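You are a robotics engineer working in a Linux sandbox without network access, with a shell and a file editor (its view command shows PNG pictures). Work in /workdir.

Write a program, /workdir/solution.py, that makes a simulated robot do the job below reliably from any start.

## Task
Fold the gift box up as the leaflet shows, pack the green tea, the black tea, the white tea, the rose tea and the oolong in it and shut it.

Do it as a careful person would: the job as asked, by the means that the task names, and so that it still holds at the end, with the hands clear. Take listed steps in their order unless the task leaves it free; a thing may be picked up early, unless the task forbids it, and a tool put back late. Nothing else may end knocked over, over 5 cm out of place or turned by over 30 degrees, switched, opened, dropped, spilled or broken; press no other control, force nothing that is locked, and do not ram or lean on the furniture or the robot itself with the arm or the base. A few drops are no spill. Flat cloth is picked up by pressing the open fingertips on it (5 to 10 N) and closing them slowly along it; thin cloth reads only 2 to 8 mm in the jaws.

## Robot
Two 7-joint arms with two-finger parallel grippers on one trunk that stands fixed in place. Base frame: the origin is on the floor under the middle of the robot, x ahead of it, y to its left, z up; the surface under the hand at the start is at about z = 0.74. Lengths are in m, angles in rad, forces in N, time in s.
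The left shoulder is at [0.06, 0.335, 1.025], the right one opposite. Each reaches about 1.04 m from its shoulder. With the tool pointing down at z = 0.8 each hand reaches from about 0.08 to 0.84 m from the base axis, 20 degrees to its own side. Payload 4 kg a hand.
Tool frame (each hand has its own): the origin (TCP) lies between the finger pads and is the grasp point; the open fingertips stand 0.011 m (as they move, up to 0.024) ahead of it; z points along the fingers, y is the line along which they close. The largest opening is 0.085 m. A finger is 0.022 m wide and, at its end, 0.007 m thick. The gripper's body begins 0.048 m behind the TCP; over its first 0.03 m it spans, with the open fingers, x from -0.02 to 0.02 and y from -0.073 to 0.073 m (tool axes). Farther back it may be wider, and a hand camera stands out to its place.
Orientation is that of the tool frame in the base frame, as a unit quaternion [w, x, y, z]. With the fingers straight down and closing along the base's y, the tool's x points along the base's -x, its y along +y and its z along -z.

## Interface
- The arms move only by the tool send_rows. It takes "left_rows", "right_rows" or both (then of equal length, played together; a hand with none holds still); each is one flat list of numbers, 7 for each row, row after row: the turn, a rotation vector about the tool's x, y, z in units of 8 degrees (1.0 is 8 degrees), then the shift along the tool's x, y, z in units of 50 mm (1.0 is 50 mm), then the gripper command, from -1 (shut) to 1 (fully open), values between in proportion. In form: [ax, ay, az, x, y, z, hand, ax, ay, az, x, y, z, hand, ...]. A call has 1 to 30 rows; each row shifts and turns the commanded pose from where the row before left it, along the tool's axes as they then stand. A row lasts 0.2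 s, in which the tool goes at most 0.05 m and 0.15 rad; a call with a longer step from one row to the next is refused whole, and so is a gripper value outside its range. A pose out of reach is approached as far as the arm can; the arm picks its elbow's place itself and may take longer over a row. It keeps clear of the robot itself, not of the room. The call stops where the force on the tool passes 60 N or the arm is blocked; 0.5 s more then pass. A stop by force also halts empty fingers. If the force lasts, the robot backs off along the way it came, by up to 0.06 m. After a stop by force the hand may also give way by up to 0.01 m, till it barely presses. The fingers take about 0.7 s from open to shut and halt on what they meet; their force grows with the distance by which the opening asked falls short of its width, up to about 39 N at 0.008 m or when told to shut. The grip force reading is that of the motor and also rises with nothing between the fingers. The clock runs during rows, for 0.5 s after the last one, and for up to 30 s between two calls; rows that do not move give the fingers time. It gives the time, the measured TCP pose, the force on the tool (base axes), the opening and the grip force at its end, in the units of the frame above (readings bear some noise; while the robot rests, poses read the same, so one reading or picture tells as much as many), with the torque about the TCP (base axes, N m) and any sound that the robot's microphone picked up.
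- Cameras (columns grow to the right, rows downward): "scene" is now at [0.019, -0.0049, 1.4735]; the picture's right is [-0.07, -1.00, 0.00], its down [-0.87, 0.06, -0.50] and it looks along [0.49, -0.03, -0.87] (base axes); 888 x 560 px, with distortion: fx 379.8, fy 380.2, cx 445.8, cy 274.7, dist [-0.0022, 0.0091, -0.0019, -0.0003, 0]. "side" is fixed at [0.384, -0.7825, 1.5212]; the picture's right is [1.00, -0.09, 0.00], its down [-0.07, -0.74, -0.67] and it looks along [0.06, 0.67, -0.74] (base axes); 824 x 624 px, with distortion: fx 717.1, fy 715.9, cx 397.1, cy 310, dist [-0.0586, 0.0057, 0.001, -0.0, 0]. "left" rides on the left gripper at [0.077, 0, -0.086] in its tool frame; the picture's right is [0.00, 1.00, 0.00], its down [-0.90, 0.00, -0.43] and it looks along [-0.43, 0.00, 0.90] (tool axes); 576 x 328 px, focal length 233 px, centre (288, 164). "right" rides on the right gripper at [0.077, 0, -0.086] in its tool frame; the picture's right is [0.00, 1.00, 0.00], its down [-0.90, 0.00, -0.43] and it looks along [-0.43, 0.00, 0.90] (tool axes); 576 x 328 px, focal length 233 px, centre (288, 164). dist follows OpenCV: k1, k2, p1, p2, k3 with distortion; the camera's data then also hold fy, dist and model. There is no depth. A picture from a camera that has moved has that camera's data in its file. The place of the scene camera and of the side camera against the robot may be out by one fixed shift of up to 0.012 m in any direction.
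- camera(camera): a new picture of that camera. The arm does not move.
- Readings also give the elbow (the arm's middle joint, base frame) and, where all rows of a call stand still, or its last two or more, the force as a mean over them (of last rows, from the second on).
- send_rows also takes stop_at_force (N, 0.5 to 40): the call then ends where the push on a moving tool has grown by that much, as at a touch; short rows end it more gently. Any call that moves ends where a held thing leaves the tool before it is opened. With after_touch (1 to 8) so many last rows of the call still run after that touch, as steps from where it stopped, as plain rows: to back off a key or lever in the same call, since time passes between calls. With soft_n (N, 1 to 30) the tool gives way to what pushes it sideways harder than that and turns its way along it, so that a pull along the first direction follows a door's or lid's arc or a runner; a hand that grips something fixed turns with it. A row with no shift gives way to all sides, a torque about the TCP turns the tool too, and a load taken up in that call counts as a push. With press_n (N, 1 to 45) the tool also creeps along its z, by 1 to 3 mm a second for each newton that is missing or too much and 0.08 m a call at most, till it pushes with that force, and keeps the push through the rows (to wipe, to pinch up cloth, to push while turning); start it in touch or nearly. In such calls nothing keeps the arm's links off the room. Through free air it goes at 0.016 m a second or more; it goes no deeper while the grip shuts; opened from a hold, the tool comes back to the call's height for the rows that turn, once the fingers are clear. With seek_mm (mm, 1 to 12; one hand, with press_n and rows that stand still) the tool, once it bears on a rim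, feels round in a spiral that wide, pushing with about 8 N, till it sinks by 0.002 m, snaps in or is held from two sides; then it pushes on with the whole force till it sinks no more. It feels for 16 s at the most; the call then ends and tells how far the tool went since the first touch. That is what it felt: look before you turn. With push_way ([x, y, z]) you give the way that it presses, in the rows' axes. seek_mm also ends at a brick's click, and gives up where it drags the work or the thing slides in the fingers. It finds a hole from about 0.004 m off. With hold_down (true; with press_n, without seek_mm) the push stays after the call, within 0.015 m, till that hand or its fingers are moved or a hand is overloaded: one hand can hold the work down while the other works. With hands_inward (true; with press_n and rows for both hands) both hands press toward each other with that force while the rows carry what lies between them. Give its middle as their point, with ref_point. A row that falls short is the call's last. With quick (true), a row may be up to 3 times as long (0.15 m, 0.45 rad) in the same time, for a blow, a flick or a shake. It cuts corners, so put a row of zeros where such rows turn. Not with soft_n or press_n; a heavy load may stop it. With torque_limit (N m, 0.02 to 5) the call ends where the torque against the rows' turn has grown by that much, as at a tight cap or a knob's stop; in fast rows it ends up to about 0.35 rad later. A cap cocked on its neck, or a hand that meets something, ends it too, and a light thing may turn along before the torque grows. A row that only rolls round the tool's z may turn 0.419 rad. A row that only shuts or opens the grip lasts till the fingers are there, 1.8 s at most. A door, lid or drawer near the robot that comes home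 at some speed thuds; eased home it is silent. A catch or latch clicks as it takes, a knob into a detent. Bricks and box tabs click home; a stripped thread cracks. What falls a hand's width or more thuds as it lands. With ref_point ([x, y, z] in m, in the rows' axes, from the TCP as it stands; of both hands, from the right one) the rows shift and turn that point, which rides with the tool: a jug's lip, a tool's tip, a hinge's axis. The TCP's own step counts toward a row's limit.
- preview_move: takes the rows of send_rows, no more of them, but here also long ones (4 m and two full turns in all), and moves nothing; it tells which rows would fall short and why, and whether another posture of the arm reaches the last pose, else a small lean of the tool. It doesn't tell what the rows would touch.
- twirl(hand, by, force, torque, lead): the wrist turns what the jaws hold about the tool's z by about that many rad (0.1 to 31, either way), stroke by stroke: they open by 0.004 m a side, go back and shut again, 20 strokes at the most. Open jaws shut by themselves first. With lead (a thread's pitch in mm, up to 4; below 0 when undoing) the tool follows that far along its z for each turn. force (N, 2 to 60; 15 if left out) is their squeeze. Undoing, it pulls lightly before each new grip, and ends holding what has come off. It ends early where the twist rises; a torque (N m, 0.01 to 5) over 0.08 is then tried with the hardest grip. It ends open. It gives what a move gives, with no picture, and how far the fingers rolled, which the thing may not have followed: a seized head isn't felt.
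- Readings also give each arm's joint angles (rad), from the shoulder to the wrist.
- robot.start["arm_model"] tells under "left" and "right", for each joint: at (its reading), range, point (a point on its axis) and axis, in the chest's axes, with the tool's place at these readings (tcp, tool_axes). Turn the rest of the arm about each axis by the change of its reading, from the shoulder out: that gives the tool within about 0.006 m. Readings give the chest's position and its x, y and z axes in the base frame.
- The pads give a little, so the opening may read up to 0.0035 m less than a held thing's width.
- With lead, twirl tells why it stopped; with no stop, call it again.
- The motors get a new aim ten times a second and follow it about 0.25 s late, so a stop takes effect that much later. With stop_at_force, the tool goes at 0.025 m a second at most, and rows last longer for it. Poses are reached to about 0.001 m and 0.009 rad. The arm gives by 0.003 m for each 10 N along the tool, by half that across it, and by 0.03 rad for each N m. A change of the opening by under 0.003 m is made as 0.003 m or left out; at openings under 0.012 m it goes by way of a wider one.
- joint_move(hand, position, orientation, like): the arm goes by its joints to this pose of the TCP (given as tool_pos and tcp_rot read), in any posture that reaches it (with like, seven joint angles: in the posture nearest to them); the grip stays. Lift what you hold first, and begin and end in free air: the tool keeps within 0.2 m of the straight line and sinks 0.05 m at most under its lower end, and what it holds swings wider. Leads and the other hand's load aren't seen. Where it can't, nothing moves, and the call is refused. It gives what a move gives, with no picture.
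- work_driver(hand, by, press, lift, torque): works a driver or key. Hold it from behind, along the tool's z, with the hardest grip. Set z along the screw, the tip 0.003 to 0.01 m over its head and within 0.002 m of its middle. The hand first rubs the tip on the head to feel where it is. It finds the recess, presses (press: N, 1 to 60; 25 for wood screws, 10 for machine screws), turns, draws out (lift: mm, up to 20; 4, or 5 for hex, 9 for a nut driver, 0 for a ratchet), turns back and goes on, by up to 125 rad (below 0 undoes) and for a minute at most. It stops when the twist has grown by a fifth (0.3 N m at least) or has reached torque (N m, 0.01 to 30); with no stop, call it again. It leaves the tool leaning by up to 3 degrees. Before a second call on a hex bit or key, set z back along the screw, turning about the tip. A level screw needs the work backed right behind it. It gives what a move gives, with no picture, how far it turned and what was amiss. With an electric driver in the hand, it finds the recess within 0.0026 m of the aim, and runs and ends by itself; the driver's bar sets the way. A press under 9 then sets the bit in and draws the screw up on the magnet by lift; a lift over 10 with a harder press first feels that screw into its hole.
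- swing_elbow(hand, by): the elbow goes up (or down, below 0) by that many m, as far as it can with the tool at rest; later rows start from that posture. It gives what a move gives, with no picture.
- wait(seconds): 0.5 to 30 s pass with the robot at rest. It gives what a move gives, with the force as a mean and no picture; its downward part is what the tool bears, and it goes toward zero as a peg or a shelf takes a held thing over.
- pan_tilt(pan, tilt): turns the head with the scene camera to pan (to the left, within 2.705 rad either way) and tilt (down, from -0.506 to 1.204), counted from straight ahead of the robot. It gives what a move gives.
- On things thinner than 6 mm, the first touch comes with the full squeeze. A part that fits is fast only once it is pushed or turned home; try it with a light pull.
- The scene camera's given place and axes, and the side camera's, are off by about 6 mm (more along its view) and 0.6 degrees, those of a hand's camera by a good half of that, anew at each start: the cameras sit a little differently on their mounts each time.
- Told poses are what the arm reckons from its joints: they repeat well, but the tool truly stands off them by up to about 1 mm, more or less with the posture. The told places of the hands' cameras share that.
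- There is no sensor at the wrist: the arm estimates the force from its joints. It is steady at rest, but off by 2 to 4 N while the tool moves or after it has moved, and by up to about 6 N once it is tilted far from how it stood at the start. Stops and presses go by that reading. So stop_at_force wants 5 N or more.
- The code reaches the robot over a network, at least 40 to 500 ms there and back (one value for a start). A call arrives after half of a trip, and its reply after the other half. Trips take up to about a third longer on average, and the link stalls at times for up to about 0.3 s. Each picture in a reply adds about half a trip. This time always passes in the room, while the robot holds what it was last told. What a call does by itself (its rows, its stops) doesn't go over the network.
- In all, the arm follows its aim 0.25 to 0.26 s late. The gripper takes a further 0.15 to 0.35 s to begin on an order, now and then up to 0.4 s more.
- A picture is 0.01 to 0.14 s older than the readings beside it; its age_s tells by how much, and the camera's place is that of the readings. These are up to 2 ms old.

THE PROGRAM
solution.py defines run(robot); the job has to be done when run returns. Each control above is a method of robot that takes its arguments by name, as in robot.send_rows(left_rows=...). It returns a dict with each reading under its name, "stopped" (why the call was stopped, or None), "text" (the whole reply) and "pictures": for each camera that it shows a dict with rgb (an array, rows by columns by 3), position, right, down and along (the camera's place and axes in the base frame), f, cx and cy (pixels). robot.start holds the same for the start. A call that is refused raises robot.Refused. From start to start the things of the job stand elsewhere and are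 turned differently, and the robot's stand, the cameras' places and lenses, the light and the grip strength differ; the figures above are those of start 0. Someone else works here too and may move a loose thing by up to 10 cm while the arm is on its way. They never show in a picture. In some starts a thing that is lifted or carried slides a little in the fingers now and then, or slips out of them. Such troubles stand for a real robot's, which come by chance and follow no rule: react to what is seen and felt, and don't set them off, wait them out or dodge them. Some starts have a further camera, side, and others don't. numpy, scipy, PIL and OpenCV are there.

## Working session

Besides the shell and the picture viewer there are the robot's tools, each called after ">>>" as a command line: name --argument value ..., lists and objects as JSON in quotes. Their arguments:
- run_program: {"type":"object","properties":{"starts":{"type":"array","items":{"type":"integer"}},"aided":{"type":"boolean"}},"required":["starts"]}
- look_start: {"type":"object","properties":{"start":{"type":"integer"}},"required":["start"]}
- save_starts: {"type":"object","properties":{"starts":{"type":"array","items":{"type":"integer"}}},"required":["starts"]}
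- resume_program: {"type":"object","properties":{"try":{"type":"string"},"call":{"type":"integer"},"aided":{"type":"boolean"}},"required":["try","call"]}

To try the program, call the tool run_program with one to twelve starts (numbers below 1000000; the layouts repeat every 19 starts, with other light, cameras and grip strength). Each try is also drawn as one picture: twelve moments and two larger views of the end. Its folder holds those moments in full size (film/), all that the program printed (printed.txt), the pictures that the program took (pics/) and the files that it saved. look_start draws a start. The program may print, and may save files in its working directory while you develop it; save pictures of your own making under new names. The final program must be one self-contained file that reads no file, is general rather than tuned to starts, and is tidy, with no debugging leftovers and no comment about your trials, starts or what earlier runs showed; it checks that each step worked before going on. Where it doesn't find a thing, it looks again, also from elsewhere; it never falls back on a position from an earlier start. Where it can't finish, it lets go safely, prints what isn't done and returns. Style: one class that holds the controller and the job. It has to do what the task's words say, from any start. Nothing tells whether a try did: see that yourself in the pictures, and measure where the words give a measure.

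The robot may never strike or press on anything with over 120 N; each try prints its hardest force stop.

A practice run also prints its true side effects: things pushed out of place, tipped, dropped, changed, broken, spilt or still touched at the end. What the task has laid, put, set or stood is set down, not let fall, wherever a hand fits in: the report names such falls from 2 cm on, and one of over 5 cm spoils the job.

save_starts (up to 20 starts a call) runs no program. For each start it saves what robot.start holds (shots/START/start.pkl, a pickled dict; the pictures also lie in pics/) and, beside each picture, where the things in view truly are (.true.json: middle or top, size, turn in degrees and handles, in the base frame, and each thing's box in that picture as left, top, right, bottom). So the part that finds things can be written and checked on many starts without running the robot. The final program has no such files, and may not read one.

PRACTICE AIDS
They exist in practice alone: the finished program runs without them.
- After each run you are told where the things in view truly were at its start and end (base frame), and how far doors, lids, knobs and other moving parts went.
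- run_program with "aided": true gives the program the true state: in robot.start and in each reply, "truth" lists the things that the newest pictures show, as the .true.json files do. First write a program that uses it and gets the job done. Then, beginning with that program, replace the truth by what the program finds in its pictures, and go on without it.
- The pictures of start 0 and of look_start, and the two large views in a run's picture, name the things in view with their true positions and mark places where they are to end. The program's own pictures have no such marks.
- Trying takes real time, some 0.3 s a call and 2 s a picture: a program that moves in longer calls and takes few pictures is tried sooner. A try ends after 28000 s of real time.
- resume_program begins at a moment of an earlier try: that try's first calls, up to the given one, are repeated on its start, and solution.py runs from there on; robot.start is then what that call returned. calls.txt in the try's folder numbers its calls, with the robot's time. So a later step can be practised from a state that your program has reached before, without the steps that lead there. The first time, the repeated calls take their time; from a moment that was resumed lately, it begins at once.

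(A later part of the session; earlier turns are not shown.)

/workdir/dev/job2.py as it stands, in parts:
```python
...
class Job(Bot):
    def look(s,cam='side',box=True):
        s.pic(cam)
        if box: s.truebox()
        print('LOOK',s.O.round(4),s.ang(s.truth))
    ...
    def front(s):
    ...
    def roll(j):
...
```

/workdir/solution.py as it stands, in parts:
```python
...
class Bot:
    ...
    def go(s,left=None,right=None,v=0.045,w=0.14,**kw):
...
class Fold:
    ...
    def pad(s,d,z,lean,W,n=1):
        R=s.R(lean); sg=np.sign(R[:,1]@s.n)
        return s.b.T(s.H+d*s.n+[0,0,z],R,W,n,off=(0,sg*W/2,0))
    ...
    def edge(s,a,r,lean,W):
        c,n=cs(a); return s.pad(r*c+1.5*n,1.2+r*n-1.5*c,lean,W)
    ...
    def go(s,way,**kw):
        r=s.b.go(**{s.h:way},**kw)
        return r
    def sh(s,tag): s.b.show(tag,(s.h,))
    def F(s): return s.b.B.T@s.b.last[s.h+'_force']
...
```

```bash
cd /workdir; cat dev/lib.py; cat dev/job2.py; cat dev/r7.py; cat dev/mk.sh
```

```text
import numpy as np, cv2, pickle, json
from scipy.spatial.transform import Rotation as Rot
np.set_printoptions(precision=4,suppress=True,linewidth=200)
def q2R(q): return Rot.from_quat([q[1],q[2],q[3],q[0]]).as_matrix()
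def R2q(R):
    x,y,z,w=Rot.from_matrix(R).as_quat(); return [float(w),float(x),float(y),float(z)]
def rv(v): return Rot.from_rotvec(v).as_matrix()
def unit(v): v=np.asarray(v,float); return v/np.linalg.norm(v)
def Rz(d): return rv([0,0,np.radians(d)])
def Rx(d): return rv([np.radians(d),0,0])
def Ry(d): return rv([0,np.radians(d),0])
def frame(z,x):
    z=unit(z); x=np.asarray(x,float); x=unit(x-z*(x@z)); return np.column_stack([x,np.cross(z,x),z])
DOWN=frame([0,0,-1],[-1,0,0])

def tipoff(w):
    return 0.0112+np.sqrt(0.0575**2-(w/2-0.0057)**2)-0.044
HANDS=('left','right')
class Bot:
    def __init__(s,robot):
        s.r=robot; s.last=robot.start
        s.w={h:(0 if s.last[h+'_grip_width']<0.004 else s.last[h+'_grip_width']) for h in HANDS}
        s.cmd={h:s.pose(h) for h in HANDS}
        s.O=np.zeros(3); s.B=np.eye(3)
    def setbox(s,x,y,yaw): s.O=np.array([x,y,0.74]); s.B=Rz(yaw+90)
    def truebox(s):
        t=[t for t in s.truth if t['name']=='gift box'][0]; s.setbox(*t['centre'][:2],t['yaw'])
    def T(s,p,R,w=0,n=1,off=(0,0,0),geo=None):
        """tip point p (mm, box frame), orientation R in box frame, opening w mm; off: tool-frame offset of the point from tip centre"""
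        R=s.B@R; g=(w if geo is None else geo)/1000
        return (s.O+s.B@np.asarray(p,float)/1000-R@(np.array([0,0,tipoff(g)])+np.array(off)/1000),R,w/1000,n)
    def pose(s,h): return np.array(s.last[h+'_tool_pos']),q2R(s.last[h+'_tcp_rot'])
    def tip(s,h):
        p,R=s.pose(h); return s.B.T@(p+R[:,2]*tipoff(s.last[h+'_grip_width'])-s.O)*1000
    def rows(s,h,way,v,w):
        p,R=s.cmd[h]; g=s.w[h]; out=[]
        for wp in way:
            p1=p if wp[0] is None else np.asarray(wp[0],float); R1=R if wp[1] is None else wp[1]
            if len(wp)>2 and wp[2] is not None: g=wp[2]
            d=Rot.from_matrix(R.T@R1).as_rotvec()
            k=max(1,int(np.ceil(max(np.linalg.norm(p1-p)/v,np.linalg.norm(d)/w)-1e-6)),wp[3] if len(wp)>3 else 1)
            st=(p1-p)/k
            for i in range(k):
                row=list(d/k/np.radians(8))+list(R.T@st/0.05)+[float(np.clip(g/0.085*2-1,-1,1))]; R=R@rv(d/k); p=p+st
                out.append((row,p,R,g))
        return out
    def go(s,left=None,right=None,v=0.045,w=0.14,**kw):
        import re
        rr={h:s.rows(h,way,v,w) for h,way in(('left',left),('right',right)) if way}
        n=max(len(x) for x in rr.values())
        for h in rr:
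            row,p,R,g=rr[h][-1]; rr[h]+=[([0]*6+[row[6]],p,R,g)]*(n-len(rr[h]))
        for i in range(0,n,30):
            s.last=s.r.send_rows(**{h+'_rows':[float(a) for r in x[i:i+30] for a in r[0]] for h,x in rr.items()},**kw)
            extra=s.last['text'].split('time_s')[0].strip()
            if extra: print('  NOTE',extra[:300])
            why=s.last['stopped']
            if why:
                print('  STOP',why[:150])
                m=re.search(r'row (\d+)',why); k=i+int(m.group(1))-1 if m else i
                if 'measured one' in why:
                    old=dict(s.cmd)
                    for h in HANDS: s.cmd[h]=s.pose(h)
                    for h in rr: s.w[h]=rr[h][k][3]
                    if 'left the tool' in why and not getattr(s,'carry',0):
                        return s.go(**{h:[r[1:] for r in rr[h][k:]] if h in rr else [old[h]] for h in HANDS},v=v,w=w,**kw)
                    break
                for h in rr:
                    pts=[s.cmd[h][0]]+[r[1] for r in rr[h][i:k+1]]; pm=s.pose(h)[0]; best=(pm,9)
                    for a,b in zip(pts[:-1],pts[1:]):
                        t=np.clip((pm-a)@(b-a)/max((b-a)@(b-a),1e-12),0,1); q=a+t*(b-a); e=np.linalg.norm(q-pm)
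                        if e<best[1]: best=(q,e)
                    s.cmd[h]=(best[0],rr[h][k][2]); s.w[h]=rr[h][k][3]
                break
            for h in rr:
                _,p,R,g=rr[h][min(i+30,n)-1]; s.cmd[h]=(p,R); s.w[h]=g
        for k in s.last:
            if 'sound' in k or 'heard' in k: print('  SOUND',k,s.last[k])
        return s.last
    def pic(s,c):
        r=s.r.camera(camera=c); s.truth=r.get('truth'); s.truth=s.truth['things'] if isinstance(s.truth,dict) else s.truth; return r['pictures'][c]
    def ang(s,tr=None):
        tr=tr or s.last.get('truth') or []
        tr=tr['things'] if isinstance(tr,dict) else tr
        o=[]
        for t in tr:
            if 'now' in t and abs(t['now'])>0.4: o.append(''.join(w[0] for w in t['name'].split()[2:])+f"={t['now']:.0f}")
            if t['name']=='gift box': o.append('box'+str(np.round(s.B.T@(t['centre']-s.O)*1000).astype(int).tolist()).replace(' ','')+f"{t['yaw']:.0f}")
        return ' '.join(o)
    def show(s,tag='',hands=HANDS):
        l=s.last
        print(tag,*[f"|{h[0]} {np.round(s.tip(h),1).tolist()} F{np.round(s.B.T@l[h+'_force'],1).tolist()} w{l[h+'_grip_width']*1000:.0f}".replace(', ',',') for h in hands],s.ang())

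def cs(a): return np.cos(np.radians(a)),np.sin(np.radians(a))
class Fold:
    """hinge point H (u,v), outward direction az (deg, box frame), width r; cam=+1/-1 picks the side of the camera"""
    def __init__(s,b,hand,H,az,r,cam=1):
        s.b,s.h,s.H,s.az,s.r,s.cam=b,hand,np.array([*H,0.]),az,r,cam
        s.n=Rz(az)@[1,0,0]; s.t=np.cross([0,0,1],s.n)
    def R(s,lean):
        c,n=cs(lean); return frame(-c*np.array([0,0,1])-n*s.n,s.cam*s.t)
    def pad(s,d,z,lean,W,n=1):
        R=s.R(lean); sg=np.sign(R[:,1]@s.n)
        return s.b.T(s.H+d*s.n+[0,0,z],R,W,n,off=(0,sg*W/2,0))
    def tip(s,d,z,lean,n=1): return s.b.T(s.H+d*s.n+[0,0,z],s.R(lean),0,n)
    def edge(s,a,r,lean,W):
        c,n=cs(a); return s.pad(r*c+1.5*n,1.2+r*n-1.5*c,lean,W)
    def push(s,a,r,lean,n=1):
        c,m=cs(a); l=np.radians(lean)
        hw=5*np.sin(np.radians(a)+l) ; o=1.4+max(hw,0)
        return s.tip(r*c+o*m,1.4+r*m-o*c,lean,n)
    def go(s,way,**kw):
        r=s.b.go(**{s.h:way},**kw)
        return r
    def sh(s,tag): s.b.show(tag,(s.h,))
    def F(s): return s.b.B.T@s.b.last[s.h+'_force']
    def lift(s,W=60,N=20,top=65):
        s.go([s.pad(s.r+6,30,5,W),s.pad(s.r+6,5,5,W,2),s.pad(s.r+6,-0.3,5,W,2)]); f0=s.F()@s.n
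        pre=N/2.0
        for i in range(4):
            s.go([s.pad(s.r-pre,-0.3,5,W,3 if i==0 else 1)]); f=s.F()@s.n-f0; s.sh(f'push {pre:.1f}')
            if f>N*0.9: break
            pre+=min(6,(N-f)/max(f/pre,1))
        s.go([s.edge(a,s.r-pre*min(1,1-(a-25)/80),5+a*0.3,W) for a in range(10,top+1,11)]); s.sh('lift')
        s.go([s.edge(50,s.r+12,25,W),s.edge(40,s.r+22,30,W)]); s.sh('released')
    def under(s):
        s.go([s.tip(s.r+30,45,30),s.tip(s.r+12,4,30,2),s.tip(s.r+2,4,30),s.push(45,s.r*0.72,30)]); s.sh('under')

def other(h): return 'left' if h=='right' else 'right'
SG={'left':1,'right':-1}
def lean(az,deg,cam):
    ax=Rz(az)@[0,1,0]; return rv(ax*np.radians(deg))@Rz(cam-180)@DOWN
class Job(Bot):
    def look(s,cam='side',box=True):
        s.pic(cam)
        if box: s.truebox()
        print('LOOK',s.O.round(4),s.ang(s.truth))
    def ready(s,hands=HANDS):
        s.go(**{h:[(np.array([*s.cmd[h][0][:2],max(s.cmd[h][0][2],0.86)]),None),s.T([0,SG[h]*220,130],DOWN,0)] for h in hands})
    def turn(s,cam0,cam1,p):
        k=int(abs(cam1-cam0)/80)+1
        return [s.T(p,lean(0,0,cam0+(cam1-cam0)*(i+1)/k),0) for i in range(k)]
    def force(s,h): return s.B.T@np.array(s.last[h+'_force'])
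    def press(s,h,u,v,R,N=30,side=(0,0),z=2.8):
        s.go(**{h:[s.T([u,v,70],R),s.T([u,v,z+5],R),s.T([u,v,z+5],R)]}); f0=s.force(h)
        p=np.array([u,v,z-N/2.4+1.5]); want=np.array([-side[0],-side[1],N])
        for i in range(4):
            s.go(**{h:[s.T(p,R,n=3 if i==0 else 1)]}); e=s.force(h)-f0-want
            if np.abs(e).max()<3: break
            p=p+e/[1.5,1.5,2.3]
        s.show(f'press {p.round(1)} n={i+1}',(h,))
    def liftup(s,f,N,W=60,top=56):
        r=f.r
        f.go([f.pad(r+6,60,5,W),f.pad(r+6,5,5,W,2),f.pad(r+6,-3,5,W,2)]); f0=f.F()@f.n
        pre=N/1.6
        for i in range(4):
            f.go([f.pad(r-pre,-3,5,W,3 if i==0 else 1)]); F=f.F()@f.n-f0
            if F>N*0.9: break
            pre+=min(6,(N-F)/max(F/pre,1))
        f.sh(f'push {pre:.1f} n={i+1}')
        f.go([f.edge(a,r-pre*min(1,1-(a-25)/80),5+a*0.3,W) for a in np.linspace(10,top+9,6)]); f.sh('lift')
        f.go([f.edge(50,r+10,25,W),f.pad(r+10,15,25,W),f.pad(r+6,4,25,30,2),f.pad(r-6,4,25,30,2),f.pad(r*0.65,r*0.3,25,30,2)]); f.sh('under')
    def arc(s,f,a,rho,lean=25,W=30,n=1):
        c,m=cs(a); return f.pad(rho*c+1.4*m,1.4+rho*m-1.4*c,lean,W,n)
    def side(s,h):
        g=SG[h]; f=Fold(s,h,(0,g*91.5),g*90,43,cam=g)
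        s.liftup(f,17)
        f.go([s.arc(f,x,31) for x in (45,60,75,90,105,120,132,110,80,55)]+[f.pad(38,36,28,30),f.tip(40,40,30,4)]); f.sh('half')
        f.go([f.push(x,33,30) for x in (60,80,100,120,135,150)]+[f.push(163,33,30,3)]); f.sh('over')
        f.go([f.push(163,33,30,20)]); f.sh('held')
        f.go([f.push(x,33,30) for x in (145,125,100,80,65)]+[f.tip(30,65,10)]); f.sh('side rest')
    def ear(s,h,e):
        g=SG[h]
        def P(u,v,z,n=1): return s.T([e*(78.3+u),g*v,z],DOWN,0,n)
        s.go(**{h:[P(28,150,60),P(28,150,22),P(33,100,22),P(28,83,22),P(19,75,22),P(8,71,22),P(-10,71,22)]},v=0.02); s.show('swept',(h,))
        s.go(**{h:[P(14,71,22),P(33,83,22),P(33,83,60)]}); s.show('ear rest',(h,))
    def nudge(s,h):
        g=SG[h]; R=Rx(-15*g)@DOWN
        s.go(**{h:[s.T([0,g*120,62],R),s.T([0,g*120,30],R),s.T([0,g*95,30],R,n=3)]}); s.show('nudge',(h,))
        s.go(**{h:[s.T([0,g*120,30],R),s.T([0,g*120,62],R)]}); s.show('nudged',(h,))
    def stage1(s):
        s.ready(); s.look()
        s.press('left',0,5,Rx(-28)@DOWN,30,(0,-5)); s.side('right'); s.ready(); s.look()
        s.press('right',0,-5,Rx(28)@DOWN,30,(0,5)); s.side('left'); s.ear('left',-1); s.ear('left',1); s.nudge('left'); s.ready(); s.look()
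        s.press('left',0,5,Rx(-28)@DOWN,15); s.ear('right',-1); s.ear('right',1); s.nudge('right'); s.ready(); s.look()

    def front(s):
        j=s
        j.go(left=j.turn(180,360,[40,160,130]),right=j.turn(180,90,[-150,-120,130]))
        j.press('left',42,10,lean(30,25,360),30,(-5,0))
        f=Fold(j,'right',(-124.5,0),180,46.5,cam=-1)
        f.go([f.pad(f.r+6,60,5,60)]); j.look('right')
        r=f.r; W=60
        f.go([f.pad(r+6,60,5,W),f.pad(r+6,5,5,W,2),f.pad(r+6,-3,5,W,2)]); f0=f.F()@f.n
        pre=10.5
        f.go([f.pad(r-pre,-3,5,W,3)]); f.sh('push')
        f.go([f.edge(a,r-pre*min(1,1-(a-25)/80),5+a*0.3,W) for a in np.linspace(10,65,6)]); f.sh('lift')
        f.go([f.edge(50,r+10,25,W),f.pad(r+10,15,15,W),f.pad(r+6,4,10,36,2),f.pad(r-5,4,10,36,2)]+[f.pad(45*cs(a)[0]-2,45*cs(a)[1]-13,5,36,2) for a in (40,55,70,85)]+[j.arc(f,a,32,5,36,2) for a in (100,120,140,158)]); f.sh('creased')
        j.last=j.r.wait(seconds=4)
        f.go([j.arc(f,a,32,5,36) for a in (120,90,70)]+[f.pad(22,20,5,80,3)]); f.sh('rest'); j.look('right')

    def roll(j):
        f=Fold(j,'right',(-81.5,0),180,47,cam=-1); W=80
        f.go([f.pad(58,0,5,W,2),f.pad(50,0,5,W,2),f.pad(38,0,5,W,3)]); f.sh('push')
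        f.go([j.arc(f,a,rho,5+a*0.35,W,2) for a,rho in ((12,38),(25,38),(40,38),(55,37),(70,36),(87,36))]); f.sh('up')
        def O(u,z,ln,W,n=2):   # outer finger's pad edge at (u,z)
            R=f.R(ln); sg=np.sign(R[:,1]@f.n)
            f.go([j.T([u,0,z],R,W,n,off=(0,sg*W/2,0))]); f.sh(f'O {u,z,ln,W}')
        O(-83.5,36,35,42,6); O(-83,36,25,40); O(-83,35,15,38); j.look('right')
        O(-83,28,6,33.5); O(-83,24.5,2,29); O(-83,21,0,23.5,3); O(-83,19.5,0,17,3); j.look('right'); O(-83,19,0,13,3); O(-81,19,0,5,4)
        j.look('right')
        R=f.R(0); f.go([j.T([-78,0,6],R,5,3)]); f.sh('down')
        f.go([j.T([-78,0,18],R,5,2),j.T([-78,0,18],R,24,5),j.T([-78,0,70],R,24)]); f.sh('open')
        j.look('right'); j.look('side')
def run(robot):
    j=Job(robot); j.look(); j.stage1(); j.front(); j.roll()
#!/bin/bash
cd /workdir/dev; cat lib.py "$@" > ../solution.py; python3 -m py_compile ../solution.py
```

```bash
cd /workdir; cat dev/r8.py; cat runs/032_start12/printed.txt | tail -70; cat runs/032_start12/calls.txt | cut -c1-120 | tail -70
```

```text
def run(robot):
    j=Job(robot); j.look(); j.ready(); j.look()
    for h in ('left','right'):
        g=SG[h]
        j.press(other(h),0,-5*g,Rx(28*g)@DOWN,30,(0,5*g))
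        f=Fold(j,h,(0,g*91.5),g*90,43,cam=g); r=43
        for ln,W in ((5,60),(3,84)):
            f.go([f.pad(r+6,30,ln,W),f.pad(r+6,6,ln,W,3)]); f0=f.F()
            for z in (2.2,1.2,0.2,-0.8,-2,-4):
                out=f'{h} lean {ln} z {z}:'
                for d in (6,-6,-13):
                    f.go([f.pad(r+d,z,ln,W,2)])
                    R=j.B.T@j.pose(h)[1]; w=j.last[h+'_grip_width']*1000; p=j.tip(h)+R[:,1]*np.sign(R[:,1]@f.n)*w/2; F=f.F()-f0
                    out+=f'  d={p[1]*g-134.5:.1f} z={p[2]:.1f} w={w:.1f} F={F[1]*g:.1f},{F[2]:.1f}'
                print(out)
                f.go([f.pad(r+6,6,ln,W,2)])
        j.ready()
LOOK [ 0.471 -0.014  0.74 ] box[0,0,1]-84
LOOK [ 0.471 -0.014  0.74 ] box[0,0,1]-84
press [ -3.1   5.7 -11.5] n=2 |l [0.4,4.6,2.4] F[-2.5,4.8,29.7] w0 box[0,0,1]-84
push 13.6 n=2 |r [0.7,-103.1,2.6] F[0.1,-17.9,8.7] w62 box[0,0,1]-84
lift |r [0.9,-87.7,47.6] F[0.8,-11.5,4.6] w61 box[0,0,1]-84 rs=53
under |r [-0.0,-108.2,18.9] F[1.3,-5.8,-1.8] w30 box[0,0,1]-84 rs=34
half |r [-0.0,-131.7,39.8] F[2.4,-1.2,-1.6] w0 box[0,0,1]-84 rs=58
over |r [0.3,-66.1,19.8] F[-3.4,-13.9,15.2] w0 box[0,0,1]-84 rs=146 rbe=-25 rfe=-25
held |r [0.5,-63.5,15.5] F[0.1,-8.8,5.6] w0 box[0,0,1]-84 rs=156 rbe=-63 rfe=-63
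side rest |r [-0.3,-122.6,64.4] F[0.4,-0.5,-0.6] w0 box[1,0,1]-84 rs=88 rbe=-30 rfe=-30
LOOK [ 0.471 -0.013  0.74 ] box[0,0,2]-84 rs=88 rbe=-30 rfe=-30
press [ -3.8  -3.7 -10.4] n=2 |r [-0.1,-5.6,3.2] F[0.3,-7.3,26.0] w0 box[0,0,1]-84 rs=88 rbe=-30 rfe=-30
push 14.8 n=2 |l [0.5,102.3,1.2] F[1.0,18.6,9.4] w62 box[0,0,1]-84 rs=88 rbe=-30 rfe=-30
lift |l [0.3,87.0,47.1] F[0.1,10.3,6.5] w62 box[0,0,1]-84 ls=54 rs=88 rbe=-30 rfe=-30
under |l [-0.5,107.9,18.7] F[0.6,1.8,0.0] w30 box[0,0,1]-84 ls=34 rs=88 rbe=-30 rfe=-30
half |l [-1.0,131.5,40.1] F[1.0,-2.8,1.9] w0 box[0,0,1]-84 ls=58 rs=88 rbe=-30 rfe=-30
over |l [-1.0,65.2,18.8] F[-4.0,11.4,20.3] w0 box[0,0,1]-84 ls=146 rs=88 lfe=-25 lbe=-25 rbe=-30 rfe=-30
held |l [-1.0,62.7,15.3] F[-1.8,5.8,11.4] w0 box[0,0,1]-84 ls=155 rs=88 lfe=-59 lbe=-59 rbe=-30 rfe=-30
side rest |l [-0.5,122.2,65.0] F[2.6,-1.8,0.4] w0 box[0,0,1]-84 ls=88 rs=88 lfe=-28 lbe=-28 rbe=-30 rfe=-30
swept |l [-68.6,70.8,22.0] F[-1.2,-0.2,-1.0] w0 box[0,0,1]-84 lfe=141 rs=88 ls=80 rbe=-30 rfe=-30
ear rest |l [-111.1,82.4,59.1] F[1.1,-0.3,0.8] w0 box[0,0,1]-84 lfe=70 rs=88 ls=79 rbe=-30 rfe=-30
swept |l [68.6,71.6,21.3] F[2.5,-1.9,1.7] w0 box[0,0,1]-84 lbe=145 ls=77 rs=88 lfe=70 rbe=-30 rfe=-30
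ear rest |l [111.5,83.9,59.5] F[0.9,-0.8,0.4] w0 box[0,1,1]-84 lbe=76 rs=88 ls=76 lfe=70 rbe=-30
nudge |l [-0.1,100.8,28.2] F[1.7,8.6,3.6] w0 box[0,1,1]-84 ls=92 rs=88 lbe=76 lfe=70 rbe=-30 rfe=-30
nudged |l [-0.6,120.8,60.9] F[1.0,-0.6,-0.6] w0 box[0,1,1]-84 ls=88 rs=88 lbe=76 lfe=70 rbe=-30 rfe=-30
LOOK [ 0.47  -0.013  0.74 ] box[0,0,2]-84 rs=88 ls=88 rbe=-30 rfe=-30 lbe=76 lfe=70
press [-2.3  7.2 -3.3] n=2 |l [-0.3,5.0,3.0] F[1.1,-1.8,14.2] w0 box[0,0,1]-84 ls=88 lfe=70 lbe=76 rs=88 rbe=-30
swept |r [-68.2,-71.0,21.5] F[-0.6,0.1,1.8] w0 box[2,1,1]-84 rfe=143 ls=88 rs=80 lfe=70 lbe=76
ear rest |r [-111.6,-83.2,60.2] F[2.0,-0.8,-0.5] w0 box[2,1,1]-84 rfe=72 ls=88 lfe=70 lbe=76 rs=79
swept |r [67.8,-70.5,21.8] F[1.5,-0.5,1.3] w0 box[1,1,1]-84 rbe=143 ls=88 rs=79 lfe=70 lbe=76 rfe=72
ear rest |r [111.4,-83.3,59.7] F[-0.6,-1.1,-0.3] w0 box[1,1,1]-84 rbe=73 ls=88 lfe=70 lbe=76 rs=76 rfe=72
nudge |r [-0.7,-99.9,29.9] F[0.8,-10.2,0.5] w0 box[1,1,1]-84 rs=92 ls=88 lfe=70 rbe=73 lbe=76 rfe=72
nudged |r [-0.5,-120.3,61.6] F[2.0,-1.2,-1.2] w0 box[1,1,1]-84 rs=89 ls=88 lfe=70 lbe=76 rfe=72 rbe=73
LOOK [ 0.47  -0.011  0.74 ] box[0,0,2]-84 ls=88 rs=89 lbe=76 lfe=70 rbe=73 rfe=72
press [ 33.6  13.5 -13.7] n=3 |l [41.6,10.3,5.1] F[3.2,2.9,30.0] w0 box[0,-1,1]-84 lbe=76 ls=88 rbe=73 rs=89 lfe=70 rfe=72
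LOOK [ 0.47  -0.012  0.74 ] box[0,0,1]-84 lbe=76 ls=88 rbe=73 lfe=70 rfe=72
push |r [-140.1,-0.9,-0.1] F[-15.3,-0.6,5.9] w63 box[0,0,1]-84 lbe=76 rfe=72 lfe=70 ls=88 rbe=73
  STOP stopped in row 3 (right hand): the held thing left the tool; the commanded pose is now the measured one
lift |r [-116.9,1.0,50.7] F[-3.6,-1.3,1.0] w61 box[4,0,1]-84 iw=11 wt=13 lbe=76 fw=23 lfe=71 ls=85 rfe=73 rbe=73
creased |r [-78.7,0.8,17.5] F[-3.3,0.1,3.2] w36 box[4,0,1]-84 wt=16 fw=62 iw=14 lbe=76 lfe=81 rfe=82 ls=77 rbe=73
rest |r [-106.1,1.1,24.2] F[1.2,0.1,1.9] w80 box[4,0,1]-84 wt=10 iw=11 fw=33 lbe=76 lfe=70 rfe=72 ls=77 rbe=73
LOOK [ 0.474 -0.012  0.74 ] box[0,0,1]-84 wt=10 iw=11 fw=33 lbe=76 lfe=70 rfe=72 ls=77 rbe=73
push |r [-89.3,2.2,5.6] F[-13.7,-1.4,6.8] w82 box[0,0,1]-84 fw=6 wt=30 iw=55 lbe=76 lfe=70 rfe=72 ls=77 rbe=73
up |r [-53.6,1.7,61.7] F[-1.4,-0.9,0.8] w80 box[0,0,1]-84 iw=25 wt=12 fw=84 lbe=76 lfe=88 rfe=88 ls=76 rbe=73
O (-83.5, 36, 35, 42) |r [-66.8,1.7,53.7] F[-1.4,-1.8,11.0] w46 box[-1,0,1]-84 iw=36 wt=9 fw=85 lbe=76 lfe=88 rfe=88 ls=76 rbe=73
O (-83, 36, 25, 40) |r [-66.1,1.9,50.2] F[-3.2,-1.8,11.6] w46 box[-1,0,1]-84 iw=46 wt=11 fw=84 lbe=76 lfe=88 rfe=88 ls=76 rbe=73
O (-83, 35, 15, 38) |r [-64.7,2.2,46.7] F[-2.1,-1.9,12.0] w45 box[-1,0,1]-84 iw=54 wt=13 fw=86 lbe=76 lfe=88 rfe=88 ls=76 rbe=73
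LOOK [ 0.473 -0.012  0.74 ] box[0,0,1]-84 iw=54 wt=13 fw=86 lbe=76 lfe=88 rfe=88 ls=76 rbe=73
O (-83, 28, 6, 33.5) |r [-66.9,1.9,42.1] F[-6.7,-2.9,23.6] w42 box[0,0,1]-84 iw=73 wt=8 fw=82 lbe=76 lfe=87 rfe=87 ls=76 rbe=73
O (-83, 24.5, 2, 29) |r [-69.2,2.4,39.7] F[-6.7,-3.8,27.4] w42 box[0,0,1]-84 iw=81 wt=8 fw=80 lbe=76 lfe=86 rfe=87 ls=76 rbe=73
O (-83, 21, 0, 23.5) |r [-70.9,2.0,36.4] F[-5.1,-3.5,26.9] w42 box[0,0,1]-84 iw=85 wt=11 fw=78 lbe=76 lfe=86 rfe=86 ls=76 rbe=73
O (-83, 19.5, 0, 17) |r [-71.4,2.4,35.8] F[-1.0,-3.9,26.5] w42 box[0,0,1]-84 iw=86 wt=11 fw=77 lbe=76 lfe=86 rfe=86 ls=77 rbe=73
LOOK [ 0.473 -0.012  0.74 ] box[0,0,1]-84 iw=86 wt=11 fw=77 lbe=76 lfe=86 rfe=86 ls=77 rbe=73
O (-83, 19, 0, 13) |r [-71.9,2.4,35.4] F[0.1,-4.0,26.2] w42 box[0,0,1]-84 iw=87 wt=12 fw=76 lbe=76 lfe=86 rfe=86 ls=77 rbe=73
O (-81, 19, 0, 5) |r [-73.4,2.7,34.9] F[2.0,-2.1,23.6] w42 box[0,0,1]-84 iw=88 wt=13 fw=74 lbe=76 lfe=85 rfe=85 ls=78 rbe=73
LOOK [ 0.473 -0.012  0.74 ] box[0,0,1]-84 iw=88 wt=13 fw=74 lbe=76 lfe=85 rfe=85 ls=78 rbe=73
down |r [-71.7,2.7,23.5] F[1.5,-4.3,25.4] w41 box[0,0,1]-84 iw=102 wt=11 fw=77 lbe=76 lfe=87 rfe=87 ls=84 rbe=73
open |r [-71.0,0.4,66.6] F[12.9,-1.1,-12.6] w41 box[-2,-2,24]-84 iw=105 wt=10 fw=61 bw=16 lfe=85 lbe=76 rfe=85 ls=85 rbe=73
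LOOK [ 0.471 -0.014  0.74 ] box[0,0,24]-84 iw=105 wt=10 fw=61 bw=16 lfe=85 lbe=76 rfe=85 ls=85 rbe=73
LOOK [ 0.471 -0.014  0.74 ] box[0,0,24]-84 iw=105 wt=10 fw=61 bw=16 lfe=85 lbe=76 rfe=85 ls=85 rbe=73
12 17.4 s send_rows
13 19.7 s send_rows
14 24.3 s send_rows
15 26.4 s send_rows
16 28.7 s send_rows
17 28.8 s camera
18 31.0 s send_rows
19 32.1 s send_rows
20 32.9 s send_rows
21 34.8 s send_rows
22 36.0 s send_rows
23 36.7 s send_rows
24 38.6 s send_rows
25 40.7 s send_rows
26 44.3 s send_rows
27 46.6 s send_rows
28 51.2 s send_rows
29 53.3 s send_rows
30 57.0 s send_rows
31 58.9 s send_rows
32 64.4 s send_rows
33 65.5 s send_rows
34 67.5 s send_rows
35 68.6 s send_rows
36 71.6 s send_rows
37 71.7 s camera
38 73.8 s send_rows
39 75.0 s send_rows
40 75.8 s send_rows
41 79.9 s send_rows
42 81.0 s send_rows
43 85.9 s send_rows
44 87.1 s send_rows
45 89.0 s send_rows
46 90.0 s send_rows
47 92.3 s send_rows
48 92.3 s camera
49 97.7 s send_rows
50 99.7 s send_rows
51 100.8 s send_rows
52 101.6 s send_rows
53 102.3 s send_rows
54 104.4 s send_rows
55 104.5 s camera
56 106.1 s send_rows
57 107.2 s send_rows
58 108.8 s send_rows
59 110.1 s send_rows
60 115.3 s send_rows
61 119.8 s wait
62 122.8 s send_rows
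63 122.9 s camera
64 124.8 s send_rows
65 128.0 s send_rows
66 131.2 s send_rows
67 132.2 s send_rows
68 133.7 s send_rows
69 133.7 s camera
70 134.8 s send_rows
71 135.7 s send_rows
72 136.9 s send_rows
73 138.0 s send_rows
74 138.1 s camera
75 139.3 s send_rows
76 140.6 s send_rows
77 140.7 s camera
78 141.8 s send_rows
79 144.2 s send_rows
80 144.3 s camera
81 144.3 s camera
```

View /workdir/start0/pics/000_scene.png

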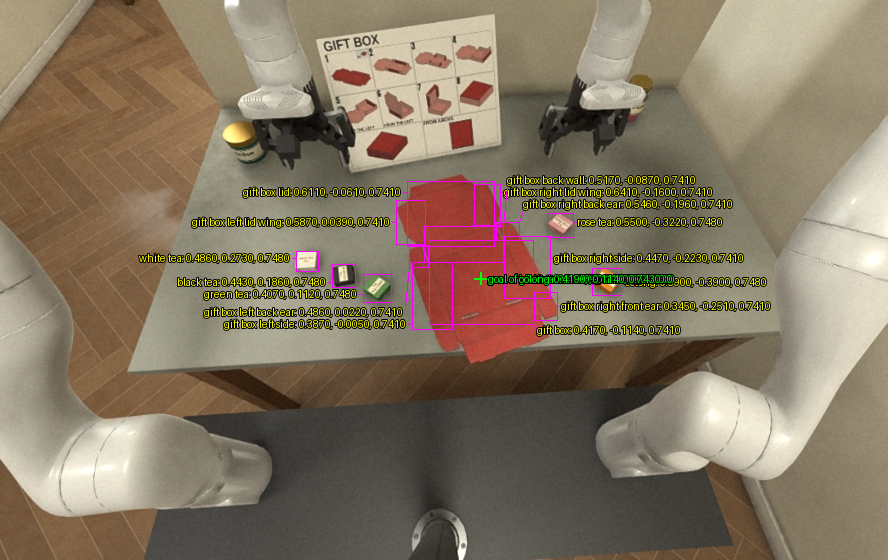

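```bash
cd /workdir; python3 - <<'E'
import re
s=open('dev/job2.py').read()
s=s.replace("r=f.r; W=60\n        f.go([f.pad(r+6,60,5,W),f.pad(r+6,5,5,W,2),f.pad(r+6,-3,5,W,2)]); f0=f.F()@f.n\n        pre=10.5","r=f.r; W=85\n        f.go([f.pad(r+6,60,5,W),f.pad(r+6,5,5,W,2),f.pad(r+6,-2,5,W,2)]); f0=f.F()@f.n\n        pre=9")
s=s.replace("f.go([f.pad(r-pre,-3,5,W,3)]); f.sh('push')\n        f.go([f.edge(a,r-pre*min(1,1-(a-25)/80),5+a*0.3,W) for a in np.linspace(10,65,6)]); f.sh('lift')\n        f.go([f.edge(50,r+10,25,W),f.pad(r+10,15,15,W)","f.go([f.pad(r-pre,-2,5,W,3)]); f.sh('push')\n        f.go([f.edge(a,r-pre*min(1,1-(a-25)/80),5+a*0.3,W) for a in np.linspace(10,65,6)]); f.sh('lift'); j.look('right')\n        f.go([f.edge(50,r+10,25,W),f.pad(r+10,15,15,W)")
s=s.replace("f.go([f.pad(f.r+6,60,5,60)]); j.look('right')","f.go([f.pad(f.r+6,60,5,85)]); j.look('right')")
s=s.replace("W=80\n        f.go([f.pad(58","W=85\n        f.go([f.pad(58").replace("f.pad(22,20,5,80,3)","f.pad(22,20,5,85,3)")
open('dev/job2.py','w').write(s)
E
cat > dev/r9.py <<'E'
def run(robot):
    j=Job(robot); j.look(); j.front(); j.roll()
E
dev/mk.sh job2.py r9.py; sed -n '/def front/,/def roll/p' solution.py
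```

```text
    def front(s):
        j=s
        j.go(left=j.turn(180,360,[40,160,130]),right=j.turn(180,90,[-150,-120,130]))
        j.press('left',42,10,lean(30,25,360),30,(-5,0))
        f=Fold(j,'right',(-124.5,0),180,46.5,cam=-1)
        f.go([f.pad(f.r+6,60,5,85)]); j.look('right')
        r=f.r; W=85
        f.go([f.pad(r+6,60,5,W),f.pad(r+6,5,5,W,2),f.pad(r+6,-2,5,W,2)]); f0=f.F()@f.n
        pre=9
        f.go([f.pad(r-pre,-2,5,W,3)]); f.sh('push')
        f.go([f.edge(a,r-pre*min(1,1-(a-25)/80),5+a*0.3,W) for a in np.linspace(10,65,6)]); f.sh('lift'); j.look('right')
        f.go([f.edge(50,r+10,25,W),f.pad(r+10,15,15,W),f.pad(r+6,4,10,36,2),f.pad(r-5,4,10,36,2)]+[f.pad(45*cs(a)[0]-2,45*cs(a)[1]-13,5,36,2) for a in (40,55,70,85)]+[j.arc(f,a,32,5,36,2) for a in (100,120,140,158)]); f.sh('creased')
        j.last=j.r.wait(seconds=4)
        f.go([j.arc(f,a,32,5,36) for a in (120,90,70)]+[f.pad(22,20,5,85,3)]); f.sh('rest'); j.look('right')

    def roll(j):
```

>>> resume_program --try "032_start12" --call 47 --aided true

```text
start 12: the program ran to its end; ended at 145 s after 35 calls; force stops 0; side effects: gb box is still touched; gb box front is still touched; gb box inner is still touched; picture: runs/033_start12/film.png
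truly, at the start (base frame, m): gift box middle [0.471, -0.014, 0.741], turned -84.0 degrees; green tea middle [0.501, 0.21, 0.748], turned 168.0 degrees; gift box inside top [0.473, -0.014, 0.743], turned -84.0 degrees; black tea middle [0.411, 0.303, 0.748], turned -75.0 degrees; white tea middle [0.583, 0.335, 0.748], turned 116.0 degrees; rose tea middle [0.588, -0.208, 0.748], turned -134.0 degrees; oolong middle [0.475, -0.318, 0.748], turned -174.0 degrees; gift box right side middle [0.482, -0.126, 0.741], turned to 0.0 degrees (shut 90.0, open 0.0); gift box right back ear middle [0.584, -0.116, 0.741], turned to 0.0 degrees (shut 90.0, open 0.0); gift box right front ear middle [0.378, -0.137, 0.741], turned to -0.0 degrees (shut 90.0, open 0.0); gift box back wall middle [0.574, -0.004, 0.741], turned to -0.0 degrees (shut 90.0, open 0.0); gift box right lid wing middle [0.685, -0.097, 0.741], turned to 0.0 degrees (shut 90.0, open 0.0); gift box front wall middle [0.368, -0.024, 0.741], turned to -0.0 degrees (shut 90.0, open 0.0); gift box left side middle [0.46, 0.099, 0.741], turned to 0.0 degrees (shut 90.0, open 0.0); gift box wall top middle [0.344, -0.027, 0.741], turned to -0.0 degrees (shut 90.0, open 0.0); gift box lid middle [0.671, 0.006, 0.741], turned to 0.0 degrees (shut 90.0, open 0.0)
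truly, at the end (base frame, m): gift box middle [0.46, -0.017, 0.767], turned -84.0 degrees; green tea middle [0.501, 0.21, 0.748], turned 168.0 degrees; gift box inside top [0.462, -0.017, 0.768], turned -84.0 degrees; black tea middle [0.411, 0.303, 0.748], turned -75.0 degrees; white tea middle [0.583, 0.335, 0.748], turned 116.0 degrees; rose tea middle [0.588, -0.208, 0.748], turned -134.0 degrees; oolong middle [0.475, -0.318, 0.748], turned -174.0 degrees; gift box inner wall middle [0.406, -0.023, 0.822], turned to 121.8 degrees (shut 90.0, open 0.0); gift box front wall middle [0.387, -0.025, 0.813], turned to 84.5 degrees (shut 90.0, open 0.0); gift box wall top middle [0.393, -0.024, 0.837], turned to 12.7 degrees (shut 90.0, open 0.0); gift box back wall middle [0.559, -0.008, 0.742], turned to 15.9 degrees (shut 90.0, open 0.0); gift box left back ear middle [0.54, 0.059, 0.763], turned to 76.3 degrees (shut 90.0, open 0.0); gift box left front ear middle [0.386, 0.04, 0.811], turned to 89.1 degrees (shut 90.0, open 0.0); gift box right front ear middle [0.398, -0.089, 0.812], turned to 89.0 degrees (shut 90.0, open 0.0); gift box left side middle [0.457, 0.075, 0.788], turned to 89.1 degrees (shut 90.0, open 0.0); gift box right back ear middle [0.554, -0.077, 0.763], turned to 74.0 degrees (shut 90.0, open 0.0)
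truly, parts that move: gift box right side turns from 90 (shut) to 0 (open) degrees: 0 at the start, 0 to 155.9 on the way, 89 at the end; gift box right back ear turns from 90 (shut) to 0 (open) degrees: 0 at the start, -63 to 143.3 on the way, 74 at the end; gift box right front ear turns from 90 (shut) to 0 (open) degrees: -0 at the start, -63 to 143.4 on the way, 89 at the end; gift box back wall turns from 90 (shut) to 0 (open) degrees: -0 at the start, -0 to 15.9 on the way, 15.9 at the end; gift box right lid wing turns from 90 (shut) to 0 (open) degrees: 0 at the start, 0 to 0 on the way, 0 at the end; gift box front wall turns from 90 (shut) to 0 (open) degrees: -0 at the start, -0 to 86.2 on the way, 84.5 at the end; gift box left side turns from 90 (shut) to 0 (open) degrees: 0 at the start, 0 to 154.8 on the way, 89.1 at the end; gift box wall top turns from 90 (shut) to 0 (open) degrees: -0 at the start, -0 to 43.6 on the way, 12.7 at the end
471 -0.012  0.74 ] box[0,0,1]-84 iw=12 wt=15 fw=24 lbe=76 rfe=73 lfe=72 ls=84 rbe=73
creased |r [-79.7,-1.2,18.3] F[-4.5,-3.6,9.8] w37 box[0,0,1]-84 wt=16 fw=66 iw=11 lbe=76 rfe=83 lfe=82 ls=77 rbe=73
rest |r [-103.7,-0.6,21.9] F[1.8,-0.5,0.1] w85 box[0,0,1]-84 wt=10 fw=36 iw=8 lbe=76 rfe=72 lfe=70 ls=77 rbe=73
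LOOK [ 0.471 -0.012  0.74 ] box[0,0,1]-84 wt=10 fw=36 iw=8 lbe=76 rfe=72 lfe=70 ls=77 rbe=73
push |r [-86.6,-0.5,3.5] F[-14.5,-2.3,6.3] w86 box[0,0,1]-84 fw=2 wt=44 iw=46 lbe=76 rfe=72 lfe=70 ls=77 rbe=73
up |r [-50.7,-0.2,61.7] F[-2.6,-2.2,-0.2] w85 box[0,0,1]-84 iw=21 wt=19 fw=83 lbe=76 rfe=88 lfe=88 ls=76 rbe=73
O (-83.5, 36, 35, 42) |r [-65.7,0.5,53.8] F[-1.4,-1.0,13.3] w48 box[0,0,1]-84 iw=32 wt=16 fw=85 lbe=76 lfe=88 rfe=88 ls=76 rbe=73
O (-83, 36, 25, 40) |r [-64.6,0.6,50.1] F[-3.3,-0.5,13.9] w47 box[0,0,1]-84 iw=41 wt=17 fw=85 lbe=76 lfe=88 rfe=88 ls=76 rbe=73
O (-83, 35, 15, 38) |r [-64.3,0.9,46.2] F[-2.3,-0.4,13.0] w46 box[0,0,1]-84 iw=50 wt=20 fw=84 lbe=76 lfe=88 rfe=88 ls=76 rbe=73
LOOK [ 0.471 -0.012  0.74 ] box[0,0,1]-84 iw=50 wt=20 fw=84 lbe=76 lfe=88 rfe=88 ls=76 rbe=73
O (-83, 28, 6, 33.5) |r [-66.7,0.9,40.2] F[-6.2,-2.8,22.2] w44 box[0,1,1]-84 iw=73 wt=13 fw=82 lbe=76 lfe=87 rfe=87 ls=76 rbe=73
O (-83, 24.5, 2, 29) |r [-67.6,1.2,37.5] F[-6.3,-3.3,26.4] w42 box[0,1,1]-84 iw=84 wt=8 fw=82 lbe=76 lfe=87 rfe=87 ls=76 rbe=73
O (-83, 21, 0, 23.5) |r [-67.9,1.3,35.8] F[-3.2,-3.5,28.2] w42 box[0,1,1]-84 iw=87 wt=9 fw=82 lbe=76 lfe=87 rfe=87 ls=76 rbe=73
O (-83, 19.5, 0, 17) |r [-67.8,1.3,34.5] F[1.8,-1.9,26.6] w42 box[0,1,1]-84 iw=89 wt=9 fw=82 lbe=76 lfe=87 rfe=87 ls=77 rbe=73
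LOOK [ 0.471 -0.011  0.74 ] box[0,0,1]-84 iw=89 wt=9 fw=82 lbe=76 lfe=87 rfe=87 ls=77 rbe=73
O (-83, 19, 0, 13) |r [-68.0,0.3,34.0] F[4.3,-3.5,25.6] w42 box[0,0,1]-84 iw=89 wt=9 fw=81 lbe=76 lfe=87 rfe=87 ls=77 rbe=73
O (-81, 19, 0, 5) |r [-70.4,0.2,33.1] F[4.3,-4.1,24.7] w42 box[0,0,1]-84 iw=90 wt=12 fw=78 lbe=76 lfe=86 rfe=86 ls=78 rbe=73
LOOK [ 0.471 -0.011  0.74 ] box[0,0,1]-84 iw=91 wt=12 fw=78 lbe=76 lfe=86 rfe=86 ls=79 rbe=73
down |r [-70.2,0.2,6.5] F[8.7,1.0,-2.9] w32 box[-1,-1,1]-84 iw=129 fw=86 wt=7 lbe=76 lfe=89 rfe=89 ls=89 rbe=73
open |r [-71.7,-4.4,55.7] F[16.5,1.1,-27.0] w36 box[-12,-5,27]-84 iw=122 fw=84 wt=13 bw=16 lbe=76 lfe=89 rfe=89 ls=89 rbe=74
LOOK [ 0.46  -0.017  0.74 ] box[0,0,27]-84 iw=122 fw=84 wt=13 bw=16 lbe=76 lfe=89 rfe=89 ls=89 rbe=74
LOOK [ 0.46  -0.017  0.74 ] box[0,0,27]-84 iw=122 fw=84 wt=13 bw=16 lbe=76 lfe=89 rfe=89 ls=89 rbe=74
```

```bash
cd /workdir; head -12 runs/033_start12/printed.txt; ls runs/033_start12/pics; cat runs/030_start12/printed.txt | head -40
```

```text
LOOK [ 0.47  -0.011  0.74 ] box[0,0,2]-84 ls=88 rs=89 lbe=76 lfe=70 rbe=73 rfe=72
press [ 31.9  14.4 -13.8] n=4 |l [41.4,11.1,5.3] F[5.5,1.3,31.7] w0 box[1,-1,1]-84 lbe=76 ls=88 rbe=73 rs=89 lfe=70 rfe=72
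LOOK [ 0.471 -0.012  0.74 ] box[0,0,1]-84 lbe=76 ls=88 rbe=73 lfe=70 rfe=72
push |r [-128.9,-0.3,-0.3] F[-14.2,-0.0,3.5] w86 box[0,0,1]-84 lbe=76 rfe=72 lfe=70 ls=88 rbe=73
lift |r [-105.5,-0.1,55.3] F[-2.1,0.1,1.1] w85 box[0,0,1]-84 iw=12 wt=15 fw=24 lbe=76 rfe=73 lfe=72 ls=84 rbe=73
LOOK [ 0.471 -0.012  0.74 ] box[0,0,1]-84 iw=12 wt=15 fw=24 lbe=76 rfe=73 lfe=72 ls=84 rbe=73
creased |r [-79.7,-1.2,18.3] F[-4.5,-3.6,9.8] w37 box[0,0,1]-84 wt=16 fw=66 iw=11 lbe=76 rfe=83 lfe=82 ls=77 rbe=73
rest |r [-103.7,-0.6,21.9] F[1.8,-0.5,0.1] w85 box[0,0,1]-84 wt=10 fw=36 iw=8 lbe=76 rfe=72 lfe=70 ls=77 rbe=73
LOOK [ 0.471 -0.012  0.74 ] box[0,0,1]-84 wt=10 fw=36 iw=8 lbe=76 rfe=72 lfe=70 ls=77 rbe=73
push |r [-86.6,-0.5,3.5] F[-14.5,-2.3,6.3] w86 box[0,0,1]-84 fw=2 wt=44 iw=46 lbe=76 rfe=72 lfe=70 ls=77 rbe=73
up |r [-50.7,-0.2,61.7] F[-2.6,-2.2,-0.2] w85 box[0,0,1]-84 iw=21 wt=19 fw=83 lbe=76 rfe=88 lfe=88 ls=76 rbe=73
O (-83.5, 36, 35, 42) |r [-65.7,0.5,53.8] F[-1.4,-1.0,13.3] w48 box[0,0,1]-84 iw=32 wt=16 fw=85 lbe=76 lfe=88 rfe=88 ls=76 rbe=73
063_side.json
063_side.png
073_right.json
073_right.png
078_right.json
078_right.png
083_right.json
083_right.png
090_right.json
090_right.png
096_right.json
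096_right.png
099_right.json
099_right.png
103_right.json
103_right.png
104_side.json
104_side.png
LOOK [ 0.471 -0.014  0.74 ] box[0,0,1]-84
LOOK [ 0.471 -0.014  0.74 ] box[0,0,1]-84
press [ -3.1   5.7 -11.5] n=2 |l [0.4,4.6,2.4] F[-2.5,4.8,29.7] w0 box[0,0,1]-84
push 12.7 n=2 |r [-0.0,-103.3,2.9] F[0.8,-17.2,2.0] w62 box[0,0,1]-84
lift |r [0.3,-86.9,47.7] F[1.2,-10.7,3.3] w61 box[0,1,1]-84 rs=52
under |r [-0.1,-108.5,19.1] F[1.4,-5.5,-1.8] w30 box[0,1,1]-84 rs=32
half |r [-0.7,-131.0,40.5] F[2.2,-1.1,-1.8] w0 box[0,1,1]-84 rs=58
over |r [0.4,-65.0,18.9] F[-4.6,-13.8,20.8] w0 box[0,1,1]-84 rs=148 rbe=-28 rfe=-28
held |r [0.7,-62.0,13.8] F[0.4,-8.0,11.4] w0 box[1,1,1]-84 rs=159 rbe=-73 rfe=-73
side rest |r [0.1,-121.7,65.3] F[0.9,-0.9,-0.4] w0 box[1,1,1]-84 rs=90 rbe=-38 rfe=-38
LOOK [ 0.47  -0.012  0.74 ] box[0,0,2]-84 rs=90 rbe=-38 rfe=-38
press [ -3.9  -4.3 -10.4] n=2 |r [-0.0,-5.3,3.4] F[0.2,-7.3,26.3] w0 box[1,0,1]-84 rs=90 rbe=-38 rfe=-38
push 32.5 n=4 |l [0.3,79.2,4.7] F[1.4,4.0,6.1] w60 box[1,0,1]-84 rs=90 rbe=-38 rfe=-38
lift |l [-0.4,77.3,37.3] F[1.0,-2.1,0.4] w60 box[1,0,1]-84 rs=90 rbe=-38 rfe=-38
under |l [-0.4,105.4,19.7] F[-0.3,-0.7,1.1] w30 box[1,0,1]-84 rs=90 rbe=-38 rfe=-38
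half |l [-1.1,131.1,40.5] F[0.7,-2.5,1.9] w0 box[1,0,1]-84 rs=90 rbe=-38 rfe=-38
over |l [-0.5,59.4,8.1] F[1.1,-1.4,1.5] w0 box[1,0,1]-84 rs=90 rbe=-38 rfe=-38
held |l [-0.4,59.4,8.5] F[0.8,-1.5,1.5] w0 box[1,0,1]-84 rs=90 rbe=-38 rfe=-38
side rest |l [-0.6,121.9,65.4] F[0.6,-0.7,-0.9] w0 box[1,0,1]-84 rs=90 rbe=-38 rfe=-38
swept |l [-69.3,93.3,15.7] F[-0.0,-0.3,-0.3] w36 box[1,1,1]-84 rs=90 rbe=-38 rfe=-38
ear rest |l [-111.3,105.3,59.6] F[1.2,-1.0,-0.7] w36 box[1,1,1]-84 rs=90 rbe=-38 rfe=-38
swept |l [68.6,93.3,16.2] F[1.8,0.0,1.1] w36 box[1,1,1]-84 rs=90 rbe=-38 rfe=-38
ear rest |l [110.4,105.7,59.5] F[0.1,-0.0,-0.2] w36 box[1,1,1]-84 rs=90 rbe=-38 rfe=-38
LOOK [ 0.469 -0.012  0.74 ] box[0,0,2]-84 rs=90 rbe=-38 rfe=-38
press [-1.3  6.5 -4.3] n=2 |l [0.4,4.5,3.0] F[-0.1,-1.7,13.8] w0 box[0,0,1]-84 rs=90 rbe=-38
swept |r [-69.0,-92.3,15.8] F[0.0,0.3,1.1] w36 box[0,0,1]-84 rfe=142 rs=89
ear rest |r [-111.9,-105.8,59.4] F[1.2,-2.3,1.4] w36 box[0,0,1]-84 rfe=71 rs=85
swept |r [71.3,-93.9,18.8] F[2.3,-2.3,4.0] w40 box[-5,1,1]-87 rbe=-30 rs=91 rfe=71
ear rest |r [110.4,-105.7,58.9] F[1.2,-0.9,0.4] w37 box[2,0,1]-84 rbe=-28 rs=78 rfe=71
LOOK [ 0.47  -0.011  0.74 ] box[0,0,2]-84 rs=78 rbe=-28 rfe=71
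press [ 34.2  13.  -13.8] n=3 |l [42.3,9.8,5.3] F[2.9,0.8,28.3] w0 box[0,-1,1]-84 rs=78 rbe=-28 rfe=71
LOOK [ 0.47  -0.012  0.74 ] box[0,0,1]-84 rfe=71 rs=78 rbe=-28
push |r [-140.6,-0.6,1.2] F[-13.0,0.1,0.5] w62 box[0,0,1]-84 rfe=71 rs=79
lift |r [-120.6,-1.0,50.7] F[-5.5,-2.4,5.1] w61 box[2,0,1]-84 iw=21 wt=39 rfe=71 rs=79 rbe=-29
creased |r [-80.0,0.6,17.5] F[-3.8,-0.4,3.6] w36 box[1,0,1]-84 iw=15 fw=0 wt=140 rfe=92 rs=80
rest |r [-107.2,-0.4,23.4] F[2.0,-1.0,0.9] w80 box[1,0,1]-84 iw=7 wt=81 rfe=71 rs=80
LOOK [ 0.471 -0.012  0.74 ] box[0,0,1]-84 iw=7 wt=81 rfe=71 rs=80
near |r [-91.8,-0.2,3.9] F[1.3,-0.8,1.5] w80 box[0,0,1]-84 wt=81 iw=7 rfe=71 rs=80
push |r [-84.6,-0.1,3.5] F[-5.6,-0.5,3.3] w81 box[0,0,1]-84 wt=84 iw=7 rfe=71 rs=80
up |r [-54.4,-1.0,59.6] F[-1.4,-1.6,1.3] w81 box[0,0,1]-84 iw=6 wt=74 fw=80 rfe=97 rs=80 rbe=-30
```

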